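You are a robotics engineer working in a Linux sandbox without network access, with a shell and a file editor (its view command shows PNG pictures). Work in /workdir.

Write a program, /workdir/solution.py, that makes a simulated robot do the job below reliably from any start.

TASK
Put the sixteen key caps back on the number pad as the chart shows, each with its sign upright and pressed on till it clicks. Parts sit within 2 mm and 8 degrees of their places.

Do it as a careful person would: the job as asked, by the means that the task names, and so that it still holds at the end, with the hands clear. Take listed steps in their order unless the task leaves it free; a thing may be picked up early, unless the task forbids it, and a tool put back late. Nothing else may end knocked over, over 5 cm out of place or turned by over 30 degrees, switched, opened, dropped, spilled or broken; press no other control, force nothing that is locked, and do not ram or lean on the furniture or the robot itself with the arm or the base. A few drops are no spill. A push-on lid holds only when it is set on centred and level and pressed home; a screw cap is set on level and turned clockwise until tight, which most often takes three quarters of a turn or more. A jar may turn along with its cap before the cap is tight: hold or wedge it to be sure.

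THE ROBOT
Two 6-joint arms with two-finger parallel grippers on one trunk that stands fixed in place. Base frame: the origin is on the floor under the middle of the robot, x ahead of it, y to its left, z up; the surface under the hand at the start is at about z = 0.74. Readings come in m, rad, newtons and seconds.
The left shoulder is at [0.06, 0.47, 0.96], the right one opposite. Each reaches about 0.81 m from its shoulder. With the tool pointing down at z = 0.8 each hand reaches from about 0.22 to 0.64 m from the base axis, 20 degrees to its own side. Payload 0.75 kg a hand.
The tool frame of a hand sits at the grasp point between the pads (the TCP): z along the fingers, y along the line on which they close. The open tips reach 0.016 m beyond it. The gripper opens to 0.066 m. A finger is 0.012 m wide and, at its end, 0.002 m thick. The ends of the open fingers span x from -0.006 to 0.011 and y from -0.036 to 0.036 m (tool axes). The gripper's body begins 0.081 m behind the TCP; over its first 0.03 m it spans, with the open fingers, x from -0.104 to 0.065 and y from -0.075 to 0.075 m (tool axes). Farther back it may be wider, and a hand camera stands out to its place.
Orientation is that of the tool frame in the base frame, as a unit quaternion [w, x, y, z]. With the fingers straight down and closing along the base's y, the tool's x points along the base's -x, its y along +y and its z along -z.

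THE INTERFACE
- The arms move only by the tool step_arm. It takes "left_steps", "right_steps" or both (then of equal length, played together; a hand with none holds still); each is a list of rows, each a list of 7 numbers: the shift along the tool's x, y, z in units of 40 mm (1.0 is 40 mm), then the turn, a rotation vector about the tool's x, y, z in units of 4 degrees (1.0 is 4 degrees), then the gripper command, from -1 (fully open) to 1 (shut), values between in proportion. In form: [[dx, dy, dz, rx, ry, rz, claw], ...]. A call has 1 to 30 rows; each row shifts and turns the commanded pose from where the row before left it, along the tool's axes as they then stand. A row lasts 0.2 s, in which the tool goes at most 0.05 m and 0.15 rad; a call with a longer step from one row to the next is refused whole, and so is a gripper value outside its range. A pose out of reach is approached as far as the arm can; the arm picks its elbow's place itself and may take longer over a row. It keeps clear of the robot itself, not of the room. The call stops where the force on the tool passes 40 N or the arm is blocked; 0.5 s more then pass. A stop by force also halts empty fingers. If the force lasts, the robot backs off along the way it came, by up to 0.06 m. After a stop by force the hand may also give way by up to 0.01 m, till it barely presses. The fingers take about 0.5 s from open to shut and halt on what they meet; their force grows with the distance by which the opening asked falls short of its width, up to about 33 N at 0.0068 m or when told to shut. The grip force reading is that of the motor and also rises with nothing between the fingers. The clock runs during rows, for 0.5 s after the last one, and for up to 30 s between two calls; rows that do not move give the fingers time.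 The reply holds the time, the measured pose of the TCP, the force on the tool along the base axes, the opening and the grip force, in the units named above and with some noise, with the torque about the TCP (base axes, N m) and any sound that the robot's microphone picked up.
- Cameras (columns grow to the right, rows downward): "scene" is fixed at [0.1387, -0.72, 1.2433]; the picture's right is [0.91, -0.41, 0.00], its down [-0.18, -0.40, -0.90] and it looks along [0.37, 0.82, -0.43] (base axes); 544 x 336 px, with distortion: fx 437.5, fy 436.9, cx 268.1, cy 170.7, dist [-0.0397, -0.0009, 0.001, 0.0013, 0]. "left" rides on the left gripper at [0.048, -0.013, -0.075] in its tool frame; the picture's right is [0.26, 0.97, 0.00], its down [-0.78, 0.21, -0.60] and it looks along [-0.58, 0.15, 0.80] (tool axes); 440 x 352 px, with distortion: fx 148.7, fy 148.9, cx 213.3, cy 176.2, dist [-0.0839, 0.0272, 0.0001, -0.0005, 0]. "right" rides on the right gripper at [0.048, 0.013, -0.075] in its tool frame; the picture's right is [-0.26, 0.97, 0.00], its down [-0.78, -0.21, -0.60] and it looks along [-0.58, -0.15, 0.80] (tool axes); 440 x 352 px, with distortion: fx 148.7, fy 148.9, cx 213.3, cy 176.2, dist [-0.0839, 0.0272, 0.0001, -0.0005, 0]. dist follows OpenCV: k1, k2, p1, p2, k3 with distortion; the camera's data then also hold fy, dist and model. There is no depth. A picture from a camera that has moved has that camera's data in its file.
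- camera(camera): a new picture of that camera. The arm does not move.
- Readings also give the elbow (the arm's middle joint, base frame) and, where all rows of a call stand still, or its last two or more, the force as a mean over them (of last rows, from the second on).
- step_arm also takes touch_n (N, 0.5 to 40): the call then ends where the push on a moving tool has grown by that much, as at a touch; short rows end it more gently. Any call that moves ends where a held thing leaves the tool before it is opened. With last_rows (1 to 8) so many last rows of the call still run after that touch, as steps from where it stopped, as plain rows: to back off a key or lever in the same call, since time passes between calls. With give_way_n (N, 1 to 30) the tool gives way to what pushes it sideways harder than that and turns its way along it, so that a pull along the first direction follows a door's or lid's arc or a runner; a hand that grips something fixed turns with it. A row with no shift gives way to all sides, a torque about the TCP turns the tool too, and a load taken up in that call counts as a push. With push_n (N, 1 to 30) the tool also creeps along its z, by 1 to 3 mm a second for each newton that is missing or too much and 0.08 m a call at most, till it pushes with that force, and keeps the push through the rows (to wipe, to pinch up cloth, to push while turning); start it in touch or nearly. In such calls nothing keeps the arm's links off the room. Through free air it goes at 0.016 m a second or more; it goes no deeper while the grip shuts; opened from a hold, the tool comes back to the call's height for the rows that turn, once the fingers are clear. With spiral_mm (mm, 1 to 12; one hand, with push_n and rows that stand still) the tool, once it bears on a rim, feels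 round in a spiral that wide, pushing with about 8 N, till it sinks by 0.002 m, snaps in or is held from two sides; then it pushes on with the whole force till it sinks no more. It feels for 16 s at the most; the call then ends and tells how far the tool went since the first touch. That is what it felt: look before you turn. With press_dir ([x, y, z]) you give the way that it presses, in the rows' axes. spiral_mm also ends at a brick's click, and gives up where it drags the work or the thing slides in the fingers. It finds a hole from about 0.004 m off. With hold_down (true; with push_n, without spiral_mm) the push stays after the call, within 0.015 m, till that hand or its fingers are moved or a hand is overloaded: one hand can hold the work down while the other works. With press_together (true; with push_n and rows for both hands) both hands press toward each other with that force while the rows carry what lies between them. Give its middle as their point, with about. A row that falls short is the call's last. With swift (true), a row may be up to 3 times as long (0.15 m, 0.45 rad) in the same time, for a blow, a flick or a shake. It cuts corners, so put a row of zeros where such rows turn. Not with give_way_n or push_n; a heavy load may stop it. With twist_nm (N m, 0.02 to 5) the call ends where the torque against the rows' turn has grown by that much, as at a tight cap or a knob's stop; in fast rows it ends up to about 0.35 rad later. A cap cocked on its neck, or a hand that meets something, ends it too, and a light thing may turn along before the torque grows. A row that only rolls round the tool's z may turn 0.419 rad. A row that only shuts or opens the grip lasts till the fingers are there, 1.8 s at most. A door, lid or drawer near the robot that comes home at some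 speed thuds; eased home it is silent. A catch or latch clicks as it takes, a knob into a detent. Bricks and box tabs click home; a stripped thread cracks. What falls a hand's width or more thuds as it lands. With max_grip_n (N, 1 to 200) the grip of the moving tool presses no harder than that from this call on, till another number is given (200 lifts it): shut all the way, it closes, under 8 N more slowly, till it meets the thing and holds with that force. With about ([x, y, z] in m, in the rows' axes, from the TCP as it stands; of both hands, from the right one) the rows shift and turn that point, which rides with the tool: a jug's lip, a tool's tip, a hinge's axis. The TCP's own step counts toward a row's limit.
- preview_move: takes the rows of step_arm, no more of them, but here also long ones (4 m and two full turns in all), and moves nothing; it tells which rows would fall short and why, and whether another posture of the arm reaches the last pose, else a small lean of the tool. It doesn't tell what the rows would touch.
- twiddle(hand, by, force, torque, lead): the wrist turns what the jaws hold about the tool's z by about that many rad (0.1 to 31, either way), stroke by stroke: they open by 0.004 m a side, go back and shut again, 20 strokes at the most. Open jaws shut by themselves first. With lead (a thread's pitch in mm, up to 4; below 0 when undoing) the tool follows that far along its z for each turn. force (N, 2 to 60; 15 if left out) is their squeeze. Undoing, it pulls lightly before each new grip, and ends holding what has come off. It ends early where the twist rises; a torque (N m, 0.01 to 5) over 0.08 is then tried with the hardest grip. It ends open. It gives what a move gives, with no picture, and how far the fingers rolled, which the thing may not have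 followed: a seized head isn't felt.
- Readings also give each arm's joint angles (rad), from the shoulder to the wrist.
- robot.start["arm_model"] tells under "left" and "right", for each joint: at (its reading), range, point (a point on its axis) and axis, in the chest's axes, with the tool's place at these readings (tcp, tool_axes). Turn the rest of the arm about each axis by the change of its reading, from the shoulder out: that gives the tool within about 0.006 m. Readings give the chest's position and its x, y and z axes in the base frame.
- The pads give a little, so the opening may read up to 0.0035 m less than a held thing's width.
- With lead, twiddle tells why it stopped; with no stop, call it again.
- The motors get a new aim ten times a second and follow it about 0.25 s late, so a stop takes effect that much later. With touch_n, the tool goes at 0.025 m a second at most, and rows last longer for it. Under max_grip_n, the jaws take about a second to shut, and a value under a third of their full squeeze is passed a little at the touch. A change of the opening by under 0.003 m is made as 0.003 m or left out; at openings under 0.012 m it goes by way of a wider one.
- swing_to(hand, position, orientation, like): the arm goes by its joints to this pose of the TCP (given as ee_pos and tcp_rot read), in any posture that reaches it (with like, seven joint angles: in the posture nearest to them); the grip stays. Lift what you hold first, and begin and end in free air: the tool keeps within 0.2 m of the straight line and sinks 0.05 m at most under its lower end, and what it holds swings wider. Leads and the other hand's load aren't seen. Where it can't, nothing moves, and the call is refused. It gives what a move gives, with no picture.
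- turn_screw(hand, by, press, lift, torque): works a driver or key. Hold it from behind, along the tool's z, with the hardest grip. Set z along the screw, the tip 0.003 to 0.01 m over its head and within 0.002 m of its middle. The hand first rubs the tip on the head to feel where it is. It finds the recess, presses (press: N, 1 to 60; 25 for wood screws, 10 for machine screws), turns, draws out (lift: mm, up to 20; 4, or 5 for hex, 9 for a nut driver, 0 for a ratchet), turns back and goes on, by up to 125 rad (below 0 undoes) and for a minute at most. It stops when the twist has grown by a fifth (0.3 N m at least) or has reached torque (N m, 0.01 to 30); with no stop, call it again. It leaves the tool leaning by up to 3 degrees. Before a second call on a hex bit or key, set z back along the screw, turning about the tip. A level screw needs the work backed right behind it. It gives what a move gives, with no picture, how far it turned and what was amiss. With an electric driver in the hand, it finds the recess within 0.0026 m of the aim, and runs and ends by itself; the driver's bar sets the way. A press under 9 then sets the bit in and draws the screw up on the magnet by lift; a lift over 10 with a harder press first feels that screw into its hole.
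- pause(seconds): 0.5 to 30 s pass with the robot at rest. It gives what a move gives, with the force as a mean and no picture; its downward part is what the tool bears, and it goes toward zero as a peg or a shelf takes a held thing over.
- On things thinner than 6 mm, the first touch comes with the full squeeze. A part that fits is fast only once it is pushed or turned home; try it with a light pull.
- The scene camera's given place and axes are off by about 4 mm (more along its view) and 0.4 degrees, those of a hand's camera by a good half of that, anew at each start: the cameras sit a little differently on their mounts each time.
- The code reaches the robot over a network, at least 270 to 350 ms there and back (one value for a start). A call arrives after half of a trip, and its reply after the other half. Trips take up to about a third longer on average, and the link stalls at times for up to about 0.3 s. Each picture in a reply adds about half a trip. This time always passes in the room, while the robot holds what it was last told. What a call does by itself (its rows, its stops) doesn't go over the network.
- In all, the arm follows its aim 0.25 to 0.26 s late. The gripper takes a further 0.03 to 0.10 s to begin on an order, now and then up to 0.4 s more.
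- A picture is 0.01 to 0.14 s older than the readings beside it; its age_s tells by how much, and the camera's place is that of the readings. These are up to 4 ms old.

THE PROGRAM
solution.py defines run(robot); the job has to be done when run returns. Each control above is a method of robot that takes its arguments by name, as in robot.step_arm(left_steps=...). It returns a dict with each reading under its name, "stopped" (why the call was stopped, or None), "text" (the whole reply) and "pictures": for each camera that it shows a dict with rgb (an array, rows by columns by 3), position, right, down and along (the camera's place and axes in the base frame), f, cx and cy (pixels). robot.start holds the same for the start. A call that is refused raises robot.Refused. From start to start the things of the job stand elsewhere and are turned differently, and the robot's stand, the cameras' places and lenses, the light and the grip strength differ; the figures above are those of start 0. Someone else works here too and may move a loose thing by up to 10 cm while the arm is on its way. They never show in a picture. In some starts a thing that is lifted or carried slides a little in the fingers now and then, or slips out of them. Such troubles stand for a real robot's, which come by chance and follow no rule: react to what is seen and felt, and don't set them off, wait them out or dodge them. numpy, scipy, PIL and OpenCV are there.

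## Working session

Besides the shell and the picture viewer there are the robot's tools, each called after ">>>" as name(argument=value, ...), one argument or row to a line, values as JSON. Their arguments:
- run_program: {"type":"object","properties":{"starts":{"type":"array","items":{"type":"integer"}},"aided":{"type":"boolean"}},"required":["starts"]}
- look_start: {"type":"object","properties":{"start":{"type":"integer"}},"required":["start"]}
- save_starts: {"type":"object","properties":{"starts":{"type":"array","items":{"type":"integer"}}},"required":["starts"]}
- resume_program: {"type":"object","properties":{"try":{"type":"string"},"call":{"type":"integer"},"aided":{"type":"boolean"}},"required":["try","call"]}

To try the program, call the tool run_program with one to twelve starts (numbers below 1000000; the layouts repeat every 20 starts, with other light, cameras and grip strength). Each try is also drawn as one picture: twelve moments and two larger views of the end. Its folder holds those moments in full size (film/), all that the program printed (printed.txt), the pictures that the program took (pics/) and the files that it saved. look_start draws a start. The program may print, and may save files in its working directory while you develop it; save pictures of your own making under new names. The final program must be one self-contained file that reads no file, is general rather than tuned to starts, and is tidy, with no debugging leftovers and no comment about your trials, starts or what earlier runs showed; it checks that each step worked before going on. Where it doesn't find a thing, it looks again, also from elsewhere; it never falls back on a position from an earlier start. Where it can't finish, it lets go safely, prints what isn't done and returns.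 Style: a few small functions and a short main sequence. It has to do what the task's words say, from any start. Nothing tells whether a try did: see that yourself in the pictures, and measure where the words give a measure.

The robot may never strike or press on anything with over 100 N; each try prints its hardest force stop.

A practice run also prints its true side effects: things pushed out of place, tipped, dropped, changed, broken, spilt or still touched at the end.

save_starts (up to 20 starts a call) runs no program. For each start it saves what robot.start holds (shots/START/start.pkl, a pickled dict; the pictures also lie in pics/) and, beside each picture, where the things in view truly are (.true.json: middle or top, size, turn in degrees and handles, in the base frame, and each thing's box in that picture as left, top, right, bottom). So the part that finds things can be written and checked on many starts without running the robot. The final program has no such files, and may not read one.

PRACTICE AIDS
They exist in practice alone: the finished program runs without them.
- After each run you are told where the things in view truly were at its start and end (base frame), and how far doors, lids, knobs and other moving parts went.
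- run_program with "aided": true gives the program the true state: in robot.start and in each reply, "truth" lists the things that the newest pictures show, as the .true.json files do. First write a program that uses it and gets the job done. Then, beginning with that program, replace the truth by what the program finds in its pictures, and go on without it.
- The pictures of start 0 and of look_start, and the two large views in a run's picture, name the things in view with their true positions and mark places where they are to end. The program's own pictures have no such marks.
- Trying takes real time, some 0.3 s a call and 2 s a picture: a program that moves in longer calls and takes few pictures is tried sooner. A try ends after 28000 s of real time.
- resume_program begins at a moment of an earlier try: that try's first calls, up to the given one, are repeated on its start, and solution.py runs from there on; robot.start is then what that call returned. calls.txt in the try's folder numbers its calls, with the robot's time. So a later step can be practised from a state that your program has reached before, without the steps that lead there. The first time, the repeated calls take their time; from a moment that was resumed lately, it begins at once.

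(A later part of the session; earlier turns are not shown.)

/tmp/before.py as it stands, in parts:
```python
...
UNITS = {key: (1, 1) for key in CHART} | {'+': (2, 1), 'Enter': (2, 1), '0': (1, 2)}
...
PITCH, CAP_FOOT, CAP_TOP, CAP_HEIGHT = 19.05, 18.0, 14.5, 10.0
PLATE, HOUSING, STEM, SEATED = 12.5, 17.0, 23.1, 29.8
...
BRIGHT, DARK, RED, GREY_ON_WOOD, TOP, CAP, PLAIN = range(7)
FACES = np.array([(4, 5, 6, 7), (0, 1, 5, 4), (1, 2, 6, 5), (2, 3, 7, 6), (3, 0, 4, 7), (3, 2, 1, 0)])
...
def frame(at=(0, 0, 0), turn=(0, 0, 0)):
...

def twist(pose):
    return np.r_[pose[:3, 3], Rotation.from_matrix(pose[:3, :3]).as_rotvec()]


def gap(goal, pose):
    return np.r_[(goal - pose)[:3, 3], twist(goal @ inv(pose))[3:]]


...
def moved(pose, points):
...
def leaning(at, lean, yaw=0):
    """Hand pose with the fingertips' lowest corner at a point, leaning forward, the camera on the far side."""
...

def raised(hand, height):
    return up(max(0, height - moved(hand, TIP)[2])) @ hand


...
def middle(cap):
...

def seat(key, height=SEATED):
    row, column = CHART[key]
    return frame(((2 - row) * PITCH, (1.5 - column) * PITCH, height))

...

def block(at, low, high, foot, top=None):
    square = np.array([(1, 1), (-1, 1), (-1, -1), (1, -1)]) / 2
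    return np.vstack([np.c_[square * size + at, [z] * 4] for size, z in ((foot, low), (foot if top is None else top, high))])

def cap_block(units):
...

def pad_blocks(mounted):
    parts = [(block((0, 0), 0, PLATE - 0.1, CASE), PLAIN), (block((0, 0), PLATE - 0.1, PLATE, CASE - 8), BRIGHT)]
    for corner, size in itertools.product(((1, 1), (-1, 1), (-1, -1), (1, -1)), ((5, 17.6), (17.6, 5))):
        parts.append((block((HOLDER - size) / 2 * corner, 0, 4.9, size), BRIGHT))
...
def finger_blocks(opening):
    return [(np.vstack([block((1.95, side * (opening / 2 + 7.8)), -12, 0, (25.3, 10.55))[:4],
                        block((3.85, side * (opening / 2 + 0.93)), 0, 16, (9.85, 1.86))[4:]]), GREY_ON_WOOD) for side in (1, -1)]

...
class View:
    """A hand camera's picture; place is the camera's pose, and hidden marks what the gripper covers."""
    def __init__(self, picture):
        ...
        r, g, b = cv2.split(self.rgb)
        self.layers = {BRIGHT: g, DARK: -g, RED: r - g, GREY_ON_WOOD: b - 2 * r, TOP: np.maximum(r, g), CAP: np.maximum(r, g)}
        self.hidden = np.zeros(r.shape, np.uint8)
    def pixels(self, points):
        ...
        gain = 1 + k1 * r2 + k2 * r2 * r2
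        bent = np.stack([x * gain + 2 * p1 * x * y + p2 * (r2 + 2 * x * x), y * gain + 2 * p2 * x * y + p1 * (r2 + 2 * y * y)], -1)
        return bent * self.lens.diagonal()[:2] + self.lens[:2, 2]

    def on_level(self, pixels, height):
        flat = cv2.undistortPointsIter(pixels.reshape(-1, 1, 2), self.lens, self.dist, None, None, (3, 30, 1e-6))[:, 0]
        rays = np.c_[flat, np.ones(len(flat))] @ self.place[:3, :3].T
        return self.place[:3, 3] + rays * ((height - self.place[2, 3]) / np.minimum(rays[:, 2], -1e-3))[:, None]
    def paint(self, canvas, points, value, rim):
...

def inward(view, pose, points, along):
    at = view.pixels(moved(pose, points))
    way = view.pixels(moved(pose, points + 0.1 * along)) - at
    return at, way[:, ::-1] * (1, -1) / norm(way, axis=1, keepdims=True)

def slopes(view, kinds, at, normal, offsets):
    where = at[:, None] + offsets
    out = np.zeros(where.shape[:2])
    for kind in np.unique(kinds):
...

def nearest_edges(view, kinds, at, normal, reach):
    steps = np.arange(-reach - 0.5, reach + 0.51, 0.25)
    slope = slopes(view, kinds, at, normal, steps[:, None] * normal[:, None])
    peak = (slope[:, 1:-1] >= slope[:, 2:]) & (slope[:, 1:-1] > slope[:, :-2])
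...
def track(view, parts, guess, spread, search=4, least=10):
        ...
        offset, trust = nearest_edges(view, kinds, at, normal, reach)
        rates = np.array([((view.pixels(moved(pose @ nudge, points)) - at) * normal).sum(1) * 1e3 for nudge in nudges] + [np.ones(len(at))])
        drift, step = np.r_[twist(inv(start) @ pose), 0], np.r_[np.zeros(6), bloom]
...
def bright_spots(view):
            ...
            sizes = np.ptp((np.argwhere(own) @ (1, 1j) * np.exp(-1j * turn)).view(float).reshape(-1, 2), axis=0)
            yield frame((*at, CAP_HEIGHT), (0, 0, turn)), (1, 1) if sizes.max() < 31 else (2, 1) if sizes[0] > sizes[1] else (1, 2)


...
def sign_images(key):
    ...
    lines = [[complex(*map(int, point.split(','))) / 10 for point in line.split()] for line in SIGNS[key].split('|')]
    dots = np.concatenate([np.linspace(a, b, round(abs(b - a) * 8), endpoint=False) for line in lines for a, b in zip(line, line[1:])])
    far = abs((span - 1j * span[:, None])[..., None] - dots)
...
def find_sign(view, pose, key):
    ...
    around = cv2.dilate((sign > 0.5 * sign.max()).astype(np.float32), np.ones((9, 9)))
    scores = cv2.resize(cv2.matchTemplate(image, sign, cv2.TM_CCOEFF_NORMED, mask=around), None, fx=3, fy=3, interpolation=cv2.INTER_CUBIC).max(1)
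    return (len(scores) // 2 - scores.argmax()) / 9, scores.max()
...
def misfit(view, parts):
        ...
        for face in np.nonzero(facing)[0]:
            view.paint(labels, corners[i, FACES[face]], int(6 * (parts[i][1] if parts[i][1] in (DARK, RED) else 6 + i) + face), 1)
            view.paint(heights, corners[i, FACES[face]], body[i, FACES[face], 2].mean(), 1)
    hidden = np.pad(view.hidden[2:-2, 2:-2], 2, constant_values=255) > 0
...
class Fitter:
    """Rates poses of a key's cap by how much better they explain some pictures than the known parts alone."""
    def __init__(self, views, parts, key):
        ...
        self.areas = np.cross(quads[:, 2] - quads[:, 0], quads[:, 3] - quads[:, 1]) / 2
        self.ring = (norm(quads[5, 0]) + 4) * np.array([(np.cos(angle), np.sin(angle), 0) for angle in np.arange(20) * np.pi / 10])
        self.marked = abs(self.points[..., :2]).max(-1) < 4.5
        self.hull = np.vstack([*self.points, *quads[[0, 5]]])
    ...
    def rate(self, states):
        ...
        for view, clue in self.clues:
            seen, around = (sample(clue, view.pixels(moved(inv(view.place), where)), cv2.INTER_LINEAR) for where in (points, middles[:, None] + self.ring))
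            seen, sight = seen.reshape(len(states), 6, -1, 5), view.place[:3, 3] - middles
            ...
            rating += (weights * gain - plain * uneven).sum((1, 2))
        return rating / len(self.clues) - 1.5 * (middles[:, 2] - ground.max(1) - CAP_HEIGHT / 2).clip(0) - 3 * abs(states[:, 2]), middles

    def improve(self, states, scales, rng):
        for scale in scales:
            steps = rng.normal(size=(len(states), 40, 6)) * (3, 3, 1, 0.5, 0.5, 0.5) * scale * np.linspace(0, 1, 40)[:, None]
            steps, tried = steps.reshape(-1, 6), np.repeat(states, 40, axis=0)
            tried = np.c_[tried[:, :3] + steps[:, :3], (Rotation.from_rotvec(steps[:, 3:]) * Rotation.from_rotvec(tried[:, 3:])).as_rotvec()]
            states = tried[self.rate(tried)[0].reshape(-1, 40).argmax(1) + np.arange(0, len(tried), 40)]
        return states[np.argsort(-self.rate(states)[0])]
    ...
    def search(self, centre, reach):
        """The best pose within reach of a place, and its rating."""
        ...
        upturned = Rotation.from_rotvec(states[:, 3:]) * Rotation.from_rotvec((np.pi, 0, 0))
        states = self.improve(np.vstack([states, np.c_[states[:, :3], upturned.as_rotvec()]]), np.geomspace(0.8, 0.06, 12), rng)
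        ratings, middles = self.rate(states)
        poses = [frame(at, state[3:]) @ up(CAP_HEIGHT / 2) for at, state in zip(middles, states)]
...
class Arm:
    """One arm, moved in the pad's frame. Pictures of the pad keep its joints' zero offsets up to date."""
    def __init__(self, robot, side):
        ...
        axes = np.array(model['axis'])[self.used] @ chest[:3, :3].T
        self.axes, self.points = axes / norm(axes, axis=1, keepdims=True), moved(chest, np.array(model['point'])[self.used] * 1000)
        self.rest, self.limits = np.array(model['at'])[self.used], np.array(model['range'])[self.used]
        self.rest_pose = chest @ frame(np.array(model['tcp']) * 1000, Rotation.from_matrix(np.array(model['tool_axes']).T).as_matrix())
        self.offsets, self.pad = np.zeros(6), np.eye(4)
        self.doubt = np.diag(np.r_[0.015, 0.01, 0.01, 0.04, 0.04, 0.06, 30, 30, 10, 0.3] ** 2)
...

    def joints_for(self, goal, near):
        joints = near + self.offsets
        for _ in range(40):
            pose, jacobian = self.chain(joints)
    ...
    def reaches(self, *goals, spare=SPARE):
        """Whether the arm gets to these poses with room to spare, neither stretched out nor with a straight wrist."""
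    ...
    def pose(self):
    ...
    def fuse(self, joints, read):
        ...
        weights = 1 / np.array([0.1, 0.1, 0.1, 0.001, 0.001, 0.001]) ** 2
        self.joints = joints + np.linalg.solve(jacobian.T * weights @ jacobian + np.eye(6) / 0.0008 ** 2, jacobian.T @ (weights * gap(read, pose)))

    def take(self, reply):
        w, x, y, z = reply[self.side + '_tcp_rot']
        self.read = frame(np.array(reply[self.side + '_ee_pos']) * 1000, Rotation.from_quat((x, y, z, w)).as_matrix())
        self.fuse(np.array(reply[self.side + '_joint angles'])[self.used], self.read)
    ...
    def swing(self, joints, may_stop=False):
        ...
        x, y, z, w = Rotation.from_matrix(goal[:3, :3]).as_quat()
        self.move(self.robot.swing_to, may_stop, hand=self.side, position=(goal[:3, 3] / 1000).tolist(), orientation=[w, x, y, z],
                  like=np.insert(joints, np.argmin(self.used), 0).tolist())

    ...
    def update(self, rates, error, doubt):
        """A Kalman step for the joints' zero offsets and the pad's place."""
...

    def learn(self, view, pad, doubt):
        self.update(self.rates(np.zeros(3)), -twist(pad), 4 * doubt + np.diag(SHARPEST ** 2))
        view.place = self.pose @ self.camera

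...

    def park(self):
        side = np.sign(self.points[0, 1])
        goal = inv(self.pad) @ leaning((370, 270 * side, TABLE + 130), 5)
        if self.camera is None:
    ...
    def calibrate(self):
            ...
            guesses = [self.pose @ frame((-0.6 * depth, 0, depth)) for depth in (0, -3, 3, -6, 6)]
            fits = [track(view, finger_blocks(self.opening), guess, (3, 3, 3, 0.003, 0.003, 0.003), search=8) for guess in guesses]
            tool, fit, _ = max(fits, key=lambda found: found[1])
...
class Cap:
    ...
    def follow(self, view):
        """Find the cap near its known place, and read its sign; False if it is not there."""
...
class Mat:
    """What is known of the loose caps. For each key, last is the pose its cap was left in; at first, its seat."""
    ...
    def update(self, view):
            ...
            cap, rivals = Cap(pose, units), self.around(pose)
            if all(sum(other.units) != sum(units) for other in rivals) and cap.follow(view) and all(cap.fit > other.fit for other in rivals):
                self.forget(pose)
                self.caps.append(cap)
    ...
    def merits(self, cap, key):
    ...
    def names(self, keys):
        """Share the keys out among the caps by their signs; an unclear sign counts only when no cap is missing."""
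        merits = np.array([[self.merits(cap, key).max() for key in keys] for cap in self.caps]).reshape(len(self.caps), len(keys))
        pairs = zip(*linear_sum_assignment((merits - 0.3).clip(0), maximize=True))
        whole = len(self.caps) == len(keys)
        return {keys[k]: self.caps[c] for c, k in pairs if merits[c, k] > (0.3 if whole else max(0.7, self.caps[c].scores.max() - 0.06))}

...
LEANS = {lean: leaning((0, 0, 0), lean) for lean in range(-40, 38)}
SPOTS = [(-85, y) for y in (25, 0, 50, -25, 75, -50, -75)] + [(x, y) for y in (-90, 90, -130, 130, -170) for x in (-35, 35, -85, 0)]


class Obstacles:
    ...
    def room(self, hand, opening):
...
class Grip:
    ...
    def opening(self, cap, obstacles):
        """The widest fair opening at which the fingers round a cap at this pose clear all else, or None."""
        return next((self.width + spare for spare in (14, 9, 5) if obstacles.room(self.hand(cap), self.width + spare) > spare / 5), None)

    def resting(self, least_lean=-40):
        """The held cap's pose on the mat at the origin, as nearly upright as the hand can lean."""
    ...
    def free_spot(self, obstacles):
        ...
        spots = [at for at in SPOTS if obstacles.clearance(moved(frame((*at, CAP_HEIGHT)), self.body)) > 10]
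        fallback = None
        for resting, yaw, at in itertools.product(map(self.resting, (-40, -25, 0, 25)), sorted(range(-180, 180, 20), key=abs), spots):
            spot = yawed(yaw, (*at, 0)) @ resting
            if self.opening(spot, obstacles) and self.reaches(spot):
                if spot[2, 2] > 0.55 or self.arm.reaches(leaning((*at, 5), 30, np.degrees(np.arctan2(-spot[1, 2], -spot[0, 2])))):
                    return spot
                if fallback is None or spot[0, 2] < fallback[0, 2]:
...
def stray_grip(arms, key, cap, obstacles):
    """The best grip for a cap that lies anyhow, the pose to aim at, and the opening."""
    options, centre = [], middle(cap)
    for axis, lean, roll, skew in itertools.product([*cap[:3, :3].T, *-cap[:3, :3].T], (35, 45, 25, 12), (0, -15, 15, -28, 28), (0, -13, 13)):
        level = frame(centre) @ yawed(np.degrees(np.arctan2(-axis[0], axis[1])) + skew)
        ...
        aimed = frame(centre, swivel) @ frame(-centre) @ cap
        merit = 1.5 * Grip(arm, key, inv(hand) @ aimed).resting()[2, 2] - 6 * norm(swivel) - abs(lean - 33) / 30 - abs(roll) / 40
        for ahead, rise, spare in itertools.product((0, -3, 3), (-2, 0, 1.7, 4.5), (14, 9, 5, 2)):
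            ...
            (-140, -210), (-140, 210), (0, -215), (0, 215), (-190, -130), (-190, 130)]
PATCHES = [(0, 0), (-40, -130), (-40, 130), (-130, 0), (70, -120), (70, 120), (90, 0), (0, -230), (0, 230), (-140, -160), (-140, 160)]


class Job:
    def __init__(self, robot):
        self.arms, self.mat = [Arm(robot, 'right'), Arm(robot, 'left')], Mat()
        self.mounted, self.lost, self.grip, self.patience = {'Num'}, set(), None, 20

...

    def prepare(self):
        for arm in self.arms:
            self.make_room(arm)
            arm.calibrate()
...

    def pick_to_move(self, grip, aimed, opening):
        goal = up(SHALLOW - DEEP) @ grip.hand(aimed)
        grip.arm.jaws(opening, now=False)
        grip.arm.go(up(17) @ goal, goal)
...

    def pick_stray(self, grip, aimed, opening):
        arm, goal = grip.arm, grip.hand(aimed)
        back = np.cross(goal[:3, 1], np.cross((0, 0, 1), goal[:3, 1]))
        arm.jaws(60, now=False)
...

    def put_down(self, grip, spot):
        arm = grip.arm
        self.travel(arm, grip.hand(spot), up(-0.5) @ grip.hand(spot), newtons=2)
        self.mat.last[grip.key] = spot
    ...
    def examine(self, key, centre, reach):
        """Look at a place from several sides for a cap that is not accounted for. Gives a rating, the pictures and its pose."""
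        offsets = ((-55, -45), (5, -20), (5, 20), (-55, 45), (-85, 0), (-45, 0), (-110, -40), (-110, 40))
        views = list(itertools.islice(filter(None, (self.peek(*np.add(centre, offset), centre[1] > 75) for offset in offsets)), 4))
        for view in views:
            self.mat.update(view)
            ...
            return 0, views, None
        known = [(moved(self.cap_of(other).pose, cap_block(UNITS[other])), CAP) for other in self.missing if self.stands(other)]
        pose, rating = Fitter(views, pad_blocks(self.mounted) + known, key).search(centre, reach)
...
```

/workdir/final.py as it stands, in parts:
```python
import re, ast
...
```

```bash
cd /workdir; cp -r my/vis.py my/stray.py my/arm.py my/job.py my/old3/ 2>/dev/null; python - <<'E'
def edit(name, pairs):
    s=open(f'my/{name}.py').read()
    for old,new in pairs:
        assert s.count(old)==1,(name,old,s.count(old))
        s=s.replace(old,new)
    open(f'my/{name}.py','w').write(s)
def wrap(before, after, indent):
    return before+' '+after, before+'\n'+' '*indent+after
edit('vis',[
 wrap("(9.85, 1.86))[4:]]), GREY_ON_WOOD)","for side in (1, -1)]",12),
 wrap("GREY_ON_WOOD: b - 2 * r,","TOP: np.maximum(r, g)",23),
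 wrap("p2 * (r2 + 2 * x * x),","y * gain",25),
 wrap("* 1e3 for nudge in nudges]","+ [np.ones(len(at))])",25),
 ("            yield frame((*at, CAP_HEIGHT), (0, 0, turn)), (1, 1) if sizes.max() < 31 else (2, 1) if sizes[0] > sizes[1] else (1, 2)\n",
  "            units = (1, 1) if sizes.max() < 31 else (2, 1) if sizes[0] > sizes[1] else (1, 2)\n            yield frame((*at, CAP_HEIGHT), (0, 0, turn)), units\n"),
 wrap("endpoint=False)","for line in lines for a, b",27),
 ("    scores = cv2.resize(cv2.matchTemplate(image, sign, cv2.TM_CCOEFF_NORMED, mask=around), None,",
  "    scores = cv2.matchTemplate(image, sign, cv2.TM_CCOEFF_NORMED, mask=around)\n    scores = cv2.resize(scores, None,"),
 ("def twist(pose):\n",'def twist(pose):\n    """A pose as six numbers: its shift and its rotation vector."""\n'),
 ("def gap(goal, pose):\n",'def gap(goal, pose):\n    """The shift and the turn that lead from a pose to a goal."""\n'),
 ("def raised(hand, height):\n",'def raised(hand, height):\n    """The hand pose, lifted if need be till its fingertips are at this height."""\n'),
 ("def seat(key, height=SEATED):\n",'def seat(key, height=SEATED):\n    """The pose of a key\'s cap on the pad."""\n'),
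 ("def block(at, low, high, foot, top=None):\n",'def block(at, low, high, foot, top=None):\n    """The eight corners of an upright block that tapers from its foot to its top."""\n'),
 ("def pad_blocks(mounted):\n",'def pad_blocks(mounted):\n    """The pad with these caps on, and its holder, as blocks with the way their edges show."""\n'),
 ("def inward(view, pose, points, along):\n",'def inward(view, pose, points, along):\n    """Where edge points lie in the picture, and the normals there that point into the body."""\n'),
 ("def slopes(view, kinds, at, normal, offsets):\n",'def slopes(view, kinds, at, normal, offsets):\n    """How steeply the picture rises across each edge point, at each of these offsets from it."""\n'),
 ("def nearest_edges(view, kinds, at, normal, reach):\n",'def nearest_edges(view, kinds, at, normal, reach):\n    """How far along its normal each point has an edge in the picture, and how clear that edge is."""\n'),
 ("    def on_level(self, pixels, height):\n",'    def on_level(self, pixels, height):\n        """Where the rays of these pixels meet a level of this height."""\n'),
])
edit('stray',[
 ("            view.paint(labels, corners[i, FACES[face]], int(6 * (parts[i][1] if parts[i][1] in (DARK, RED) else 6 + i) + face), 1)\n",
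  "            group = parts[i][1] if parts[i][1] in (DARK, RED) else 6 + i\n            view.paint(labels, corners[i, FACES[face]], int(6 * group + face), 1)\n"),
 ("        self.ring = (norm(quads[5, 0]) + 4) * np.array([(np.cos(angle), np.sin(angle), 0) for angle in np.arange(20) * np.pi / 10])\n",
  "        angles = np.arange(20) * np.pi / 10\n        self.ring = (norm(quads[5, 0]) + 4) * np.c_[np.cos(angles), np.sin(angles), 0 * angles]\n"),
 wrap("where)), cv2.INTER_LINEAR)","for where in (points",28),
 ("        return rating / len(self.clues) - 1.5 * (middles[:, 2] - ground.max(1) - CAP_HEIGHT / 2).clip(0) - 3 * abs(states[:, 2]), middles\n",
  "        perched = (middles[:, 2] - ground.max(1) - CAP_HEIGHT / 2).clip(0)\n        return rating / len(self.clues) - 1.5 * perched - 3 * abs(states[:, 2]), middles\n"),
 ("            tried = np.c_[tried[:, :3] + steps[:, :3], (Rotation.from_rotvec(steps[:, 3:]) * Rotation.from_rotvec(tried[:, 3:])).as_rotvec()]\n",
  "            turns = Rotation.from_rotvec(steps[:, 3:]) * Rotation.from_rotvec(tried[:, 3:])\n            tried = np.c_[tried[:, :3] + steps[:, :3], turns.as_rotvec()]\n"),
 ("        states = self.improve(np.vstack([states, np.c_[states[:, :3], upturned.as_rotvec()]]), np.geomspace(0.8, 0.06, 12), rng)\n",
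  "        states = np.vstack([states, np.c_[states[:, :3], upturned.as_rotvec()]])\n        states = self.improve(states, np.geomspace(0.8, 0.06, 12), rng)\n"),
 ("    def improve(self, states, scales, rng):\n",'    def improve(self, states, scales, rng):\n        """Let each state climb by random steps of these sizes; gives them best first."""\n'),
])
edit('arm',[
 ("        self.axes, self.points = axes / norm(axes, axis=1, keepdims=True), moved(chest, np.array(model['point'])[self.used] * 1000)\n",
  "        self.axes = axes / norm(axes, axis=1, keepdims=True)\n        self.points = moved(chest, np.array(model['point'])[self.used] * 1000)\n"),
 ("        self.rest_pose = chest @ frame(np.array(model['tcp']) * 1000, Rotation.from_matrix(np.array(model['tool_axes']).T).as_matrix())\n",
  "        tool_axes = Rotation.from_matrix(np.array(model['tool_axes']).T).as_matrix()\n        self.rest_pose = chest @ frame(np.array(model['tcp']) * 1000, tool_axes)\n"),
 ("        self.joints = joints + np.linalg.solve(jacobian.T * weights @ jacobian + np.eye(6) / 0.0008 ** 2, jacobian.T @ (weights * gap(read, pose)))\n",
  "        known = jacobian.T * weights @ jacobian + np.eye(6) / 0.0008 ** 2\n        self.joints = joints + np.linalg.solve(known, jacobian.T @ (weights * gap(read, pose)))\n"),
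 ("position=(goal[:3, 3] / 1000).tolist(), orientation=[w, x, y, z],\n                  like=","position=(goal[:3, 3] / 1000).tolist(),\n                  orientation=[w, x, y, z], like="),
 wrap("(3, 3, 3, 0.003, 0.003, 0.003), search=8)","for guess in guesses]",20),
 ("    def joints_for(self, goal, near):\n",'    def joints_for(self, goal, near):\n        """The joints\' readings at which the tool is at a goal, sought from these angles."""\n'),
 ("    def take(self, reply):\n",'    def take(self, reply):\n        """Take in a reply\'s readings, and listen for a click."""\n'),
 ("    def learn(self, view, pad, doubt):\n",'    def learn(self, view, pad, doubt):\n        """Take bearings from the pose at which a picture shows the pad."""\n'),
 ("    def park(self):\n",'    def park(self):\n        """Move the hand off the mat, to its own side."""\n'),
])
edit('job',[
 ("            if all(sum(other.units) != sum(units) for other in rivals) and cap.follow(view) and all(cap.fit > other.fit for other in rivals):\n",
  "            unknown = all(sum(other.units) != sum(units) for other in rivals)\n            if unknown and cap.follow(view) and all(cap.fit > other.fit for other in rivals):\n"),
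 ("for cap in self.caps]).reshape(len(self.caps), len(keys))","for cap in self.caps])\n        merits = merits.reshape(len(self.caps), len(keys))"),
 wrap("for c, k in pairs","if merits[c, k] >",16),
 ("-50, -75)] + [(x, y) for y","-50, -75)]\nSPOTS += [(x, y) for y"),
 ("        return next((self.width + spare for spare in (14, 9, 5) if obstacles.room(self.hand(cap), self.width + spare) > spare / 5), None)\n",
  "        return next((self.width + spare for spare in (14, 9, 5)\n                     if obstacles.room(self.hand(cap), self.width + spare) > spare / 5), None)\n"),
 ("        fallback = None\n        for resting, yaw, at in itertools.product(map(self.resting, (-40, -25, 0, 25)), sorted(range(-180, 180, 20), key=abs), spots):\n",
  "        yaws, fallback = sorted(range(-180, 180, 20), key=abs), None\n        for resting, yaw, at in itertools.product(map(self.resting, (-40, -25, 0, 25)), yaws, spots):\n"),
 ("                if spot[2, 2] > 0.55 or self.arm.reaches(leaning((*at, 5), 30, np.degrees(np.arctan2(-spot[1, 2], -spot[0, 2])))):\n",
  "                from_top = leaning((*at, 5), 30, np.degrees(np.arctan2(-spot[1, 2], -spot[0, 2])))\n                if spot[2, 2] > 0.55 or self.arm.reaches(from_top):\n"),
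 ("    options, centre = [], middle(cap)\n    for axis, lean, roll, skew in itertools.product([*cap[:3, :3].T, *-cap[:3, :3].T], (35,",
  "    options, centre, axes = [], middle(cap), [*cap[:3, :3].T, *-cap[:3, :3].T]\n    for axis, lean, roll, skew in itertools.product(axes, (35,"),
 ("        merit = 1.5 * Grip(arm, key, inv(hand) @ aimed).resting()[2, 2] - 6 * norm(swivel)",
  "        upright = Grip(arm, key, inv(hand) @ aimed).resting()[2, 2]\n        merit = 1.5 * upright - 6 * norm(swivel)"),
 wrap("(70, 120), (90, 0),","(0, -230), (0, 230)",11),
 ('"""Look at a place from several sides for a cap that is not accounted for. Gives a rating, the pictures and its pose."""',
  '"""Look at a place from several sides for a missing cap. Gives a rating, the pictures and its pose."""'),
 ("        views = list(itertools.islice(filter(None, (self.peek(*np.add(centre, offset), centre[1] > 75) for offset in offsets)), 4))\n",
  "        peeks = (self.peek(*np.add(centre, offset), centre[1] > 75) for offset in offsets)\n        views = list(itertools.islice(filter(None, peeks), 4))\n"),
 wrap("cap_block(UNITS[other])), CAP)","for other in self.missing if self.stands(other)]",17),
 ("class Job:\n",'class Job:\n    """Both arms, the loose caps, the keys that are on, those whose caps got lost, and the grip in use."""\n\n'),
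 ("    def prepare(self):\n",'    def prepare(self):\n        """Let each hand find the pad, then find the caps."""\n'),
 ("    def pick_to_move(self, grip, aimed, opening):\n",'    def pick_to_move(self, grip, aimed, opening):\n        """Take a standing cap well down its sides."""\n'),
 ("    def pick_stray(self, grip, aimed, opening):\n",'    def pick_stray(self, grip, aimed, opening):\n        """Take a cap that lies anyhow, coming in along the fingers\' plane."""\n'),
 ("    def put_down(self, grip, spot):\n",'    def put_down(self, grip, spot):\n        """Set the held cap on the mat before letting go of it."""\n'),
])
E
python final.py; python my/lint.py; diff /tmp/before.py final_solution.py | grep '^[<>]' | grep -v '"""' | cut -c1-150 | wc -l; sed -n '/^def run/,$p' final_solution.py
```

```text
1331 lines
long track 29
long bright_spots 23
long misfit 27
long stray_grip 26
unused def run
long rate 24
widths [(120, 22)]
94
def run(robot):
    job = Job(robot)
    try:
        job.prepare()
        for key in ORDER * 2:
            job.work_on(key)
        if doubtful := job.inspect():
            print('Clicked on, but not seen upright in place:', ' '.join(doubtful))
    except Trouble as trouble:
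        print('Giving up:', trouble)
    for arm in job.arms:
        with contextlib.suppress(Trouble):
            arm.park()
    print('Not done: ' + ' '.join(job.missing) if job.missing else 'All sixteen caps have clicked on.')
```

```bash
cd /workdir/my; cat > t53.py <<'E'
from rep import *
import importlib.util, glob, os
def mod(p):
    s=importlib.util.spec_from_file_location('m',p); m=importlib.util.module_from_spec(s); s.loader.exec_module(m); return m
A,B=mod('/tmp/before.py'),mod('/workdir/final_solution.py')
L=load('../runs/033_start55'); rob=Fake(L[0][2])
names=sorted(os.path.basename(p)[:-4] for p in glob.glob('cases/*.pkl'))[::12][:8]
for name in names:
    run_,n,key,I,vs,T=case(name); out=[]
    for M in (A,B):
        ws=[]
        for v in vs:
            w=M.View.__new__(M.View); w.__dict__.update(v.__dict__); ws.append(w)
        pose,rating=M.Fitter(ws,M.pad_blocks(I['mounted'])+I['known'],key).search(I['centre'],I['reach'])
        arms=[M.Arm(rob,'right'),M.Arm(rob,'left')]
        for a in arms: a.pad=M.frame((520,-50,748))
        obs=M.Obstacles(I['mounted'],[])
        mat=M.Mat()
        for w in ws: mat.update(w)
        found=sorted(mat.names(list(M.SIGNS)))
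        try:
            g,aimed,op=M.stray_grip(arms,key,pose,obs); spot=g.free_spot(obs); r=np.r_[g.cap.ravel(),aimed.ravel(),op,spot.ravel()]
        except M.Trouble as e: r=np.zeros(1)
        out.append((np.r_[pose.ravel(),rating,r],found))
    print(name,key,len(out[0][0]),np.abs(out[0][0]-out[1][0]).max(),out[0][1]==out[1][1],len(out[0][1]))
E
python t53.py; cd ..; cp final_solution.py solution.py; head -20 solution.py | cut -c1-130
```

```text
014_start6_0076 - 66 0.0 True 13
026_start3_0229 9 66 0.0 True 6
026_start3_0743 Enter 66 0.0 True 0
026_start3_1373 Enter 18 0.0 True 0
026_start4_0195 - 66 0.0 True 6
026_start4_1476 3 66 0.0 True 0
026_start5_0427 9 66 0.0 True 6
026_start5_0870 1 66 0.0 True 5
"""Puts the loose key caps back on the number pad.

Lengths are in mm. Poses are 4 x 4 matrices in the pad's frame: the origin on the mat under the pad's middle,
x toward the Num row, z up. A cap's own frame lies in the middle of its top, with x the way its sign stands.
"""
import contextlib
import functools
import itertools

import cv2
import numpy as np
from numpy.linalg import inv, norm
from scipy.optimize import linear_sum_assignment
from scipy.spatial.transform import Rotation

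# The chart: each key's row and column, the keys of double length, and the signs as strokes in tenths of a mm.
CHART = {'Num': (0, 0), '/': (0, 1), '*': (0, 2), '-': (0, 3), '7': (1, 0), '8': (1, 1), '9': (1, 2),
         '+': (1.5, 3), '4': (2, 0), '5': (2, 1), '6': (2, 2), '1': (3, 0), '2': (3, 1), '3': (3, 2),
         'Enter': (3.5, 3), '0': (4, 0.5), 'Del': (4, 2)}
UNITS = {key: (1, 1) for key in CHART} | {'+': (2, 1), 'Enter': (2, 1), '0': (1, 2)}
```

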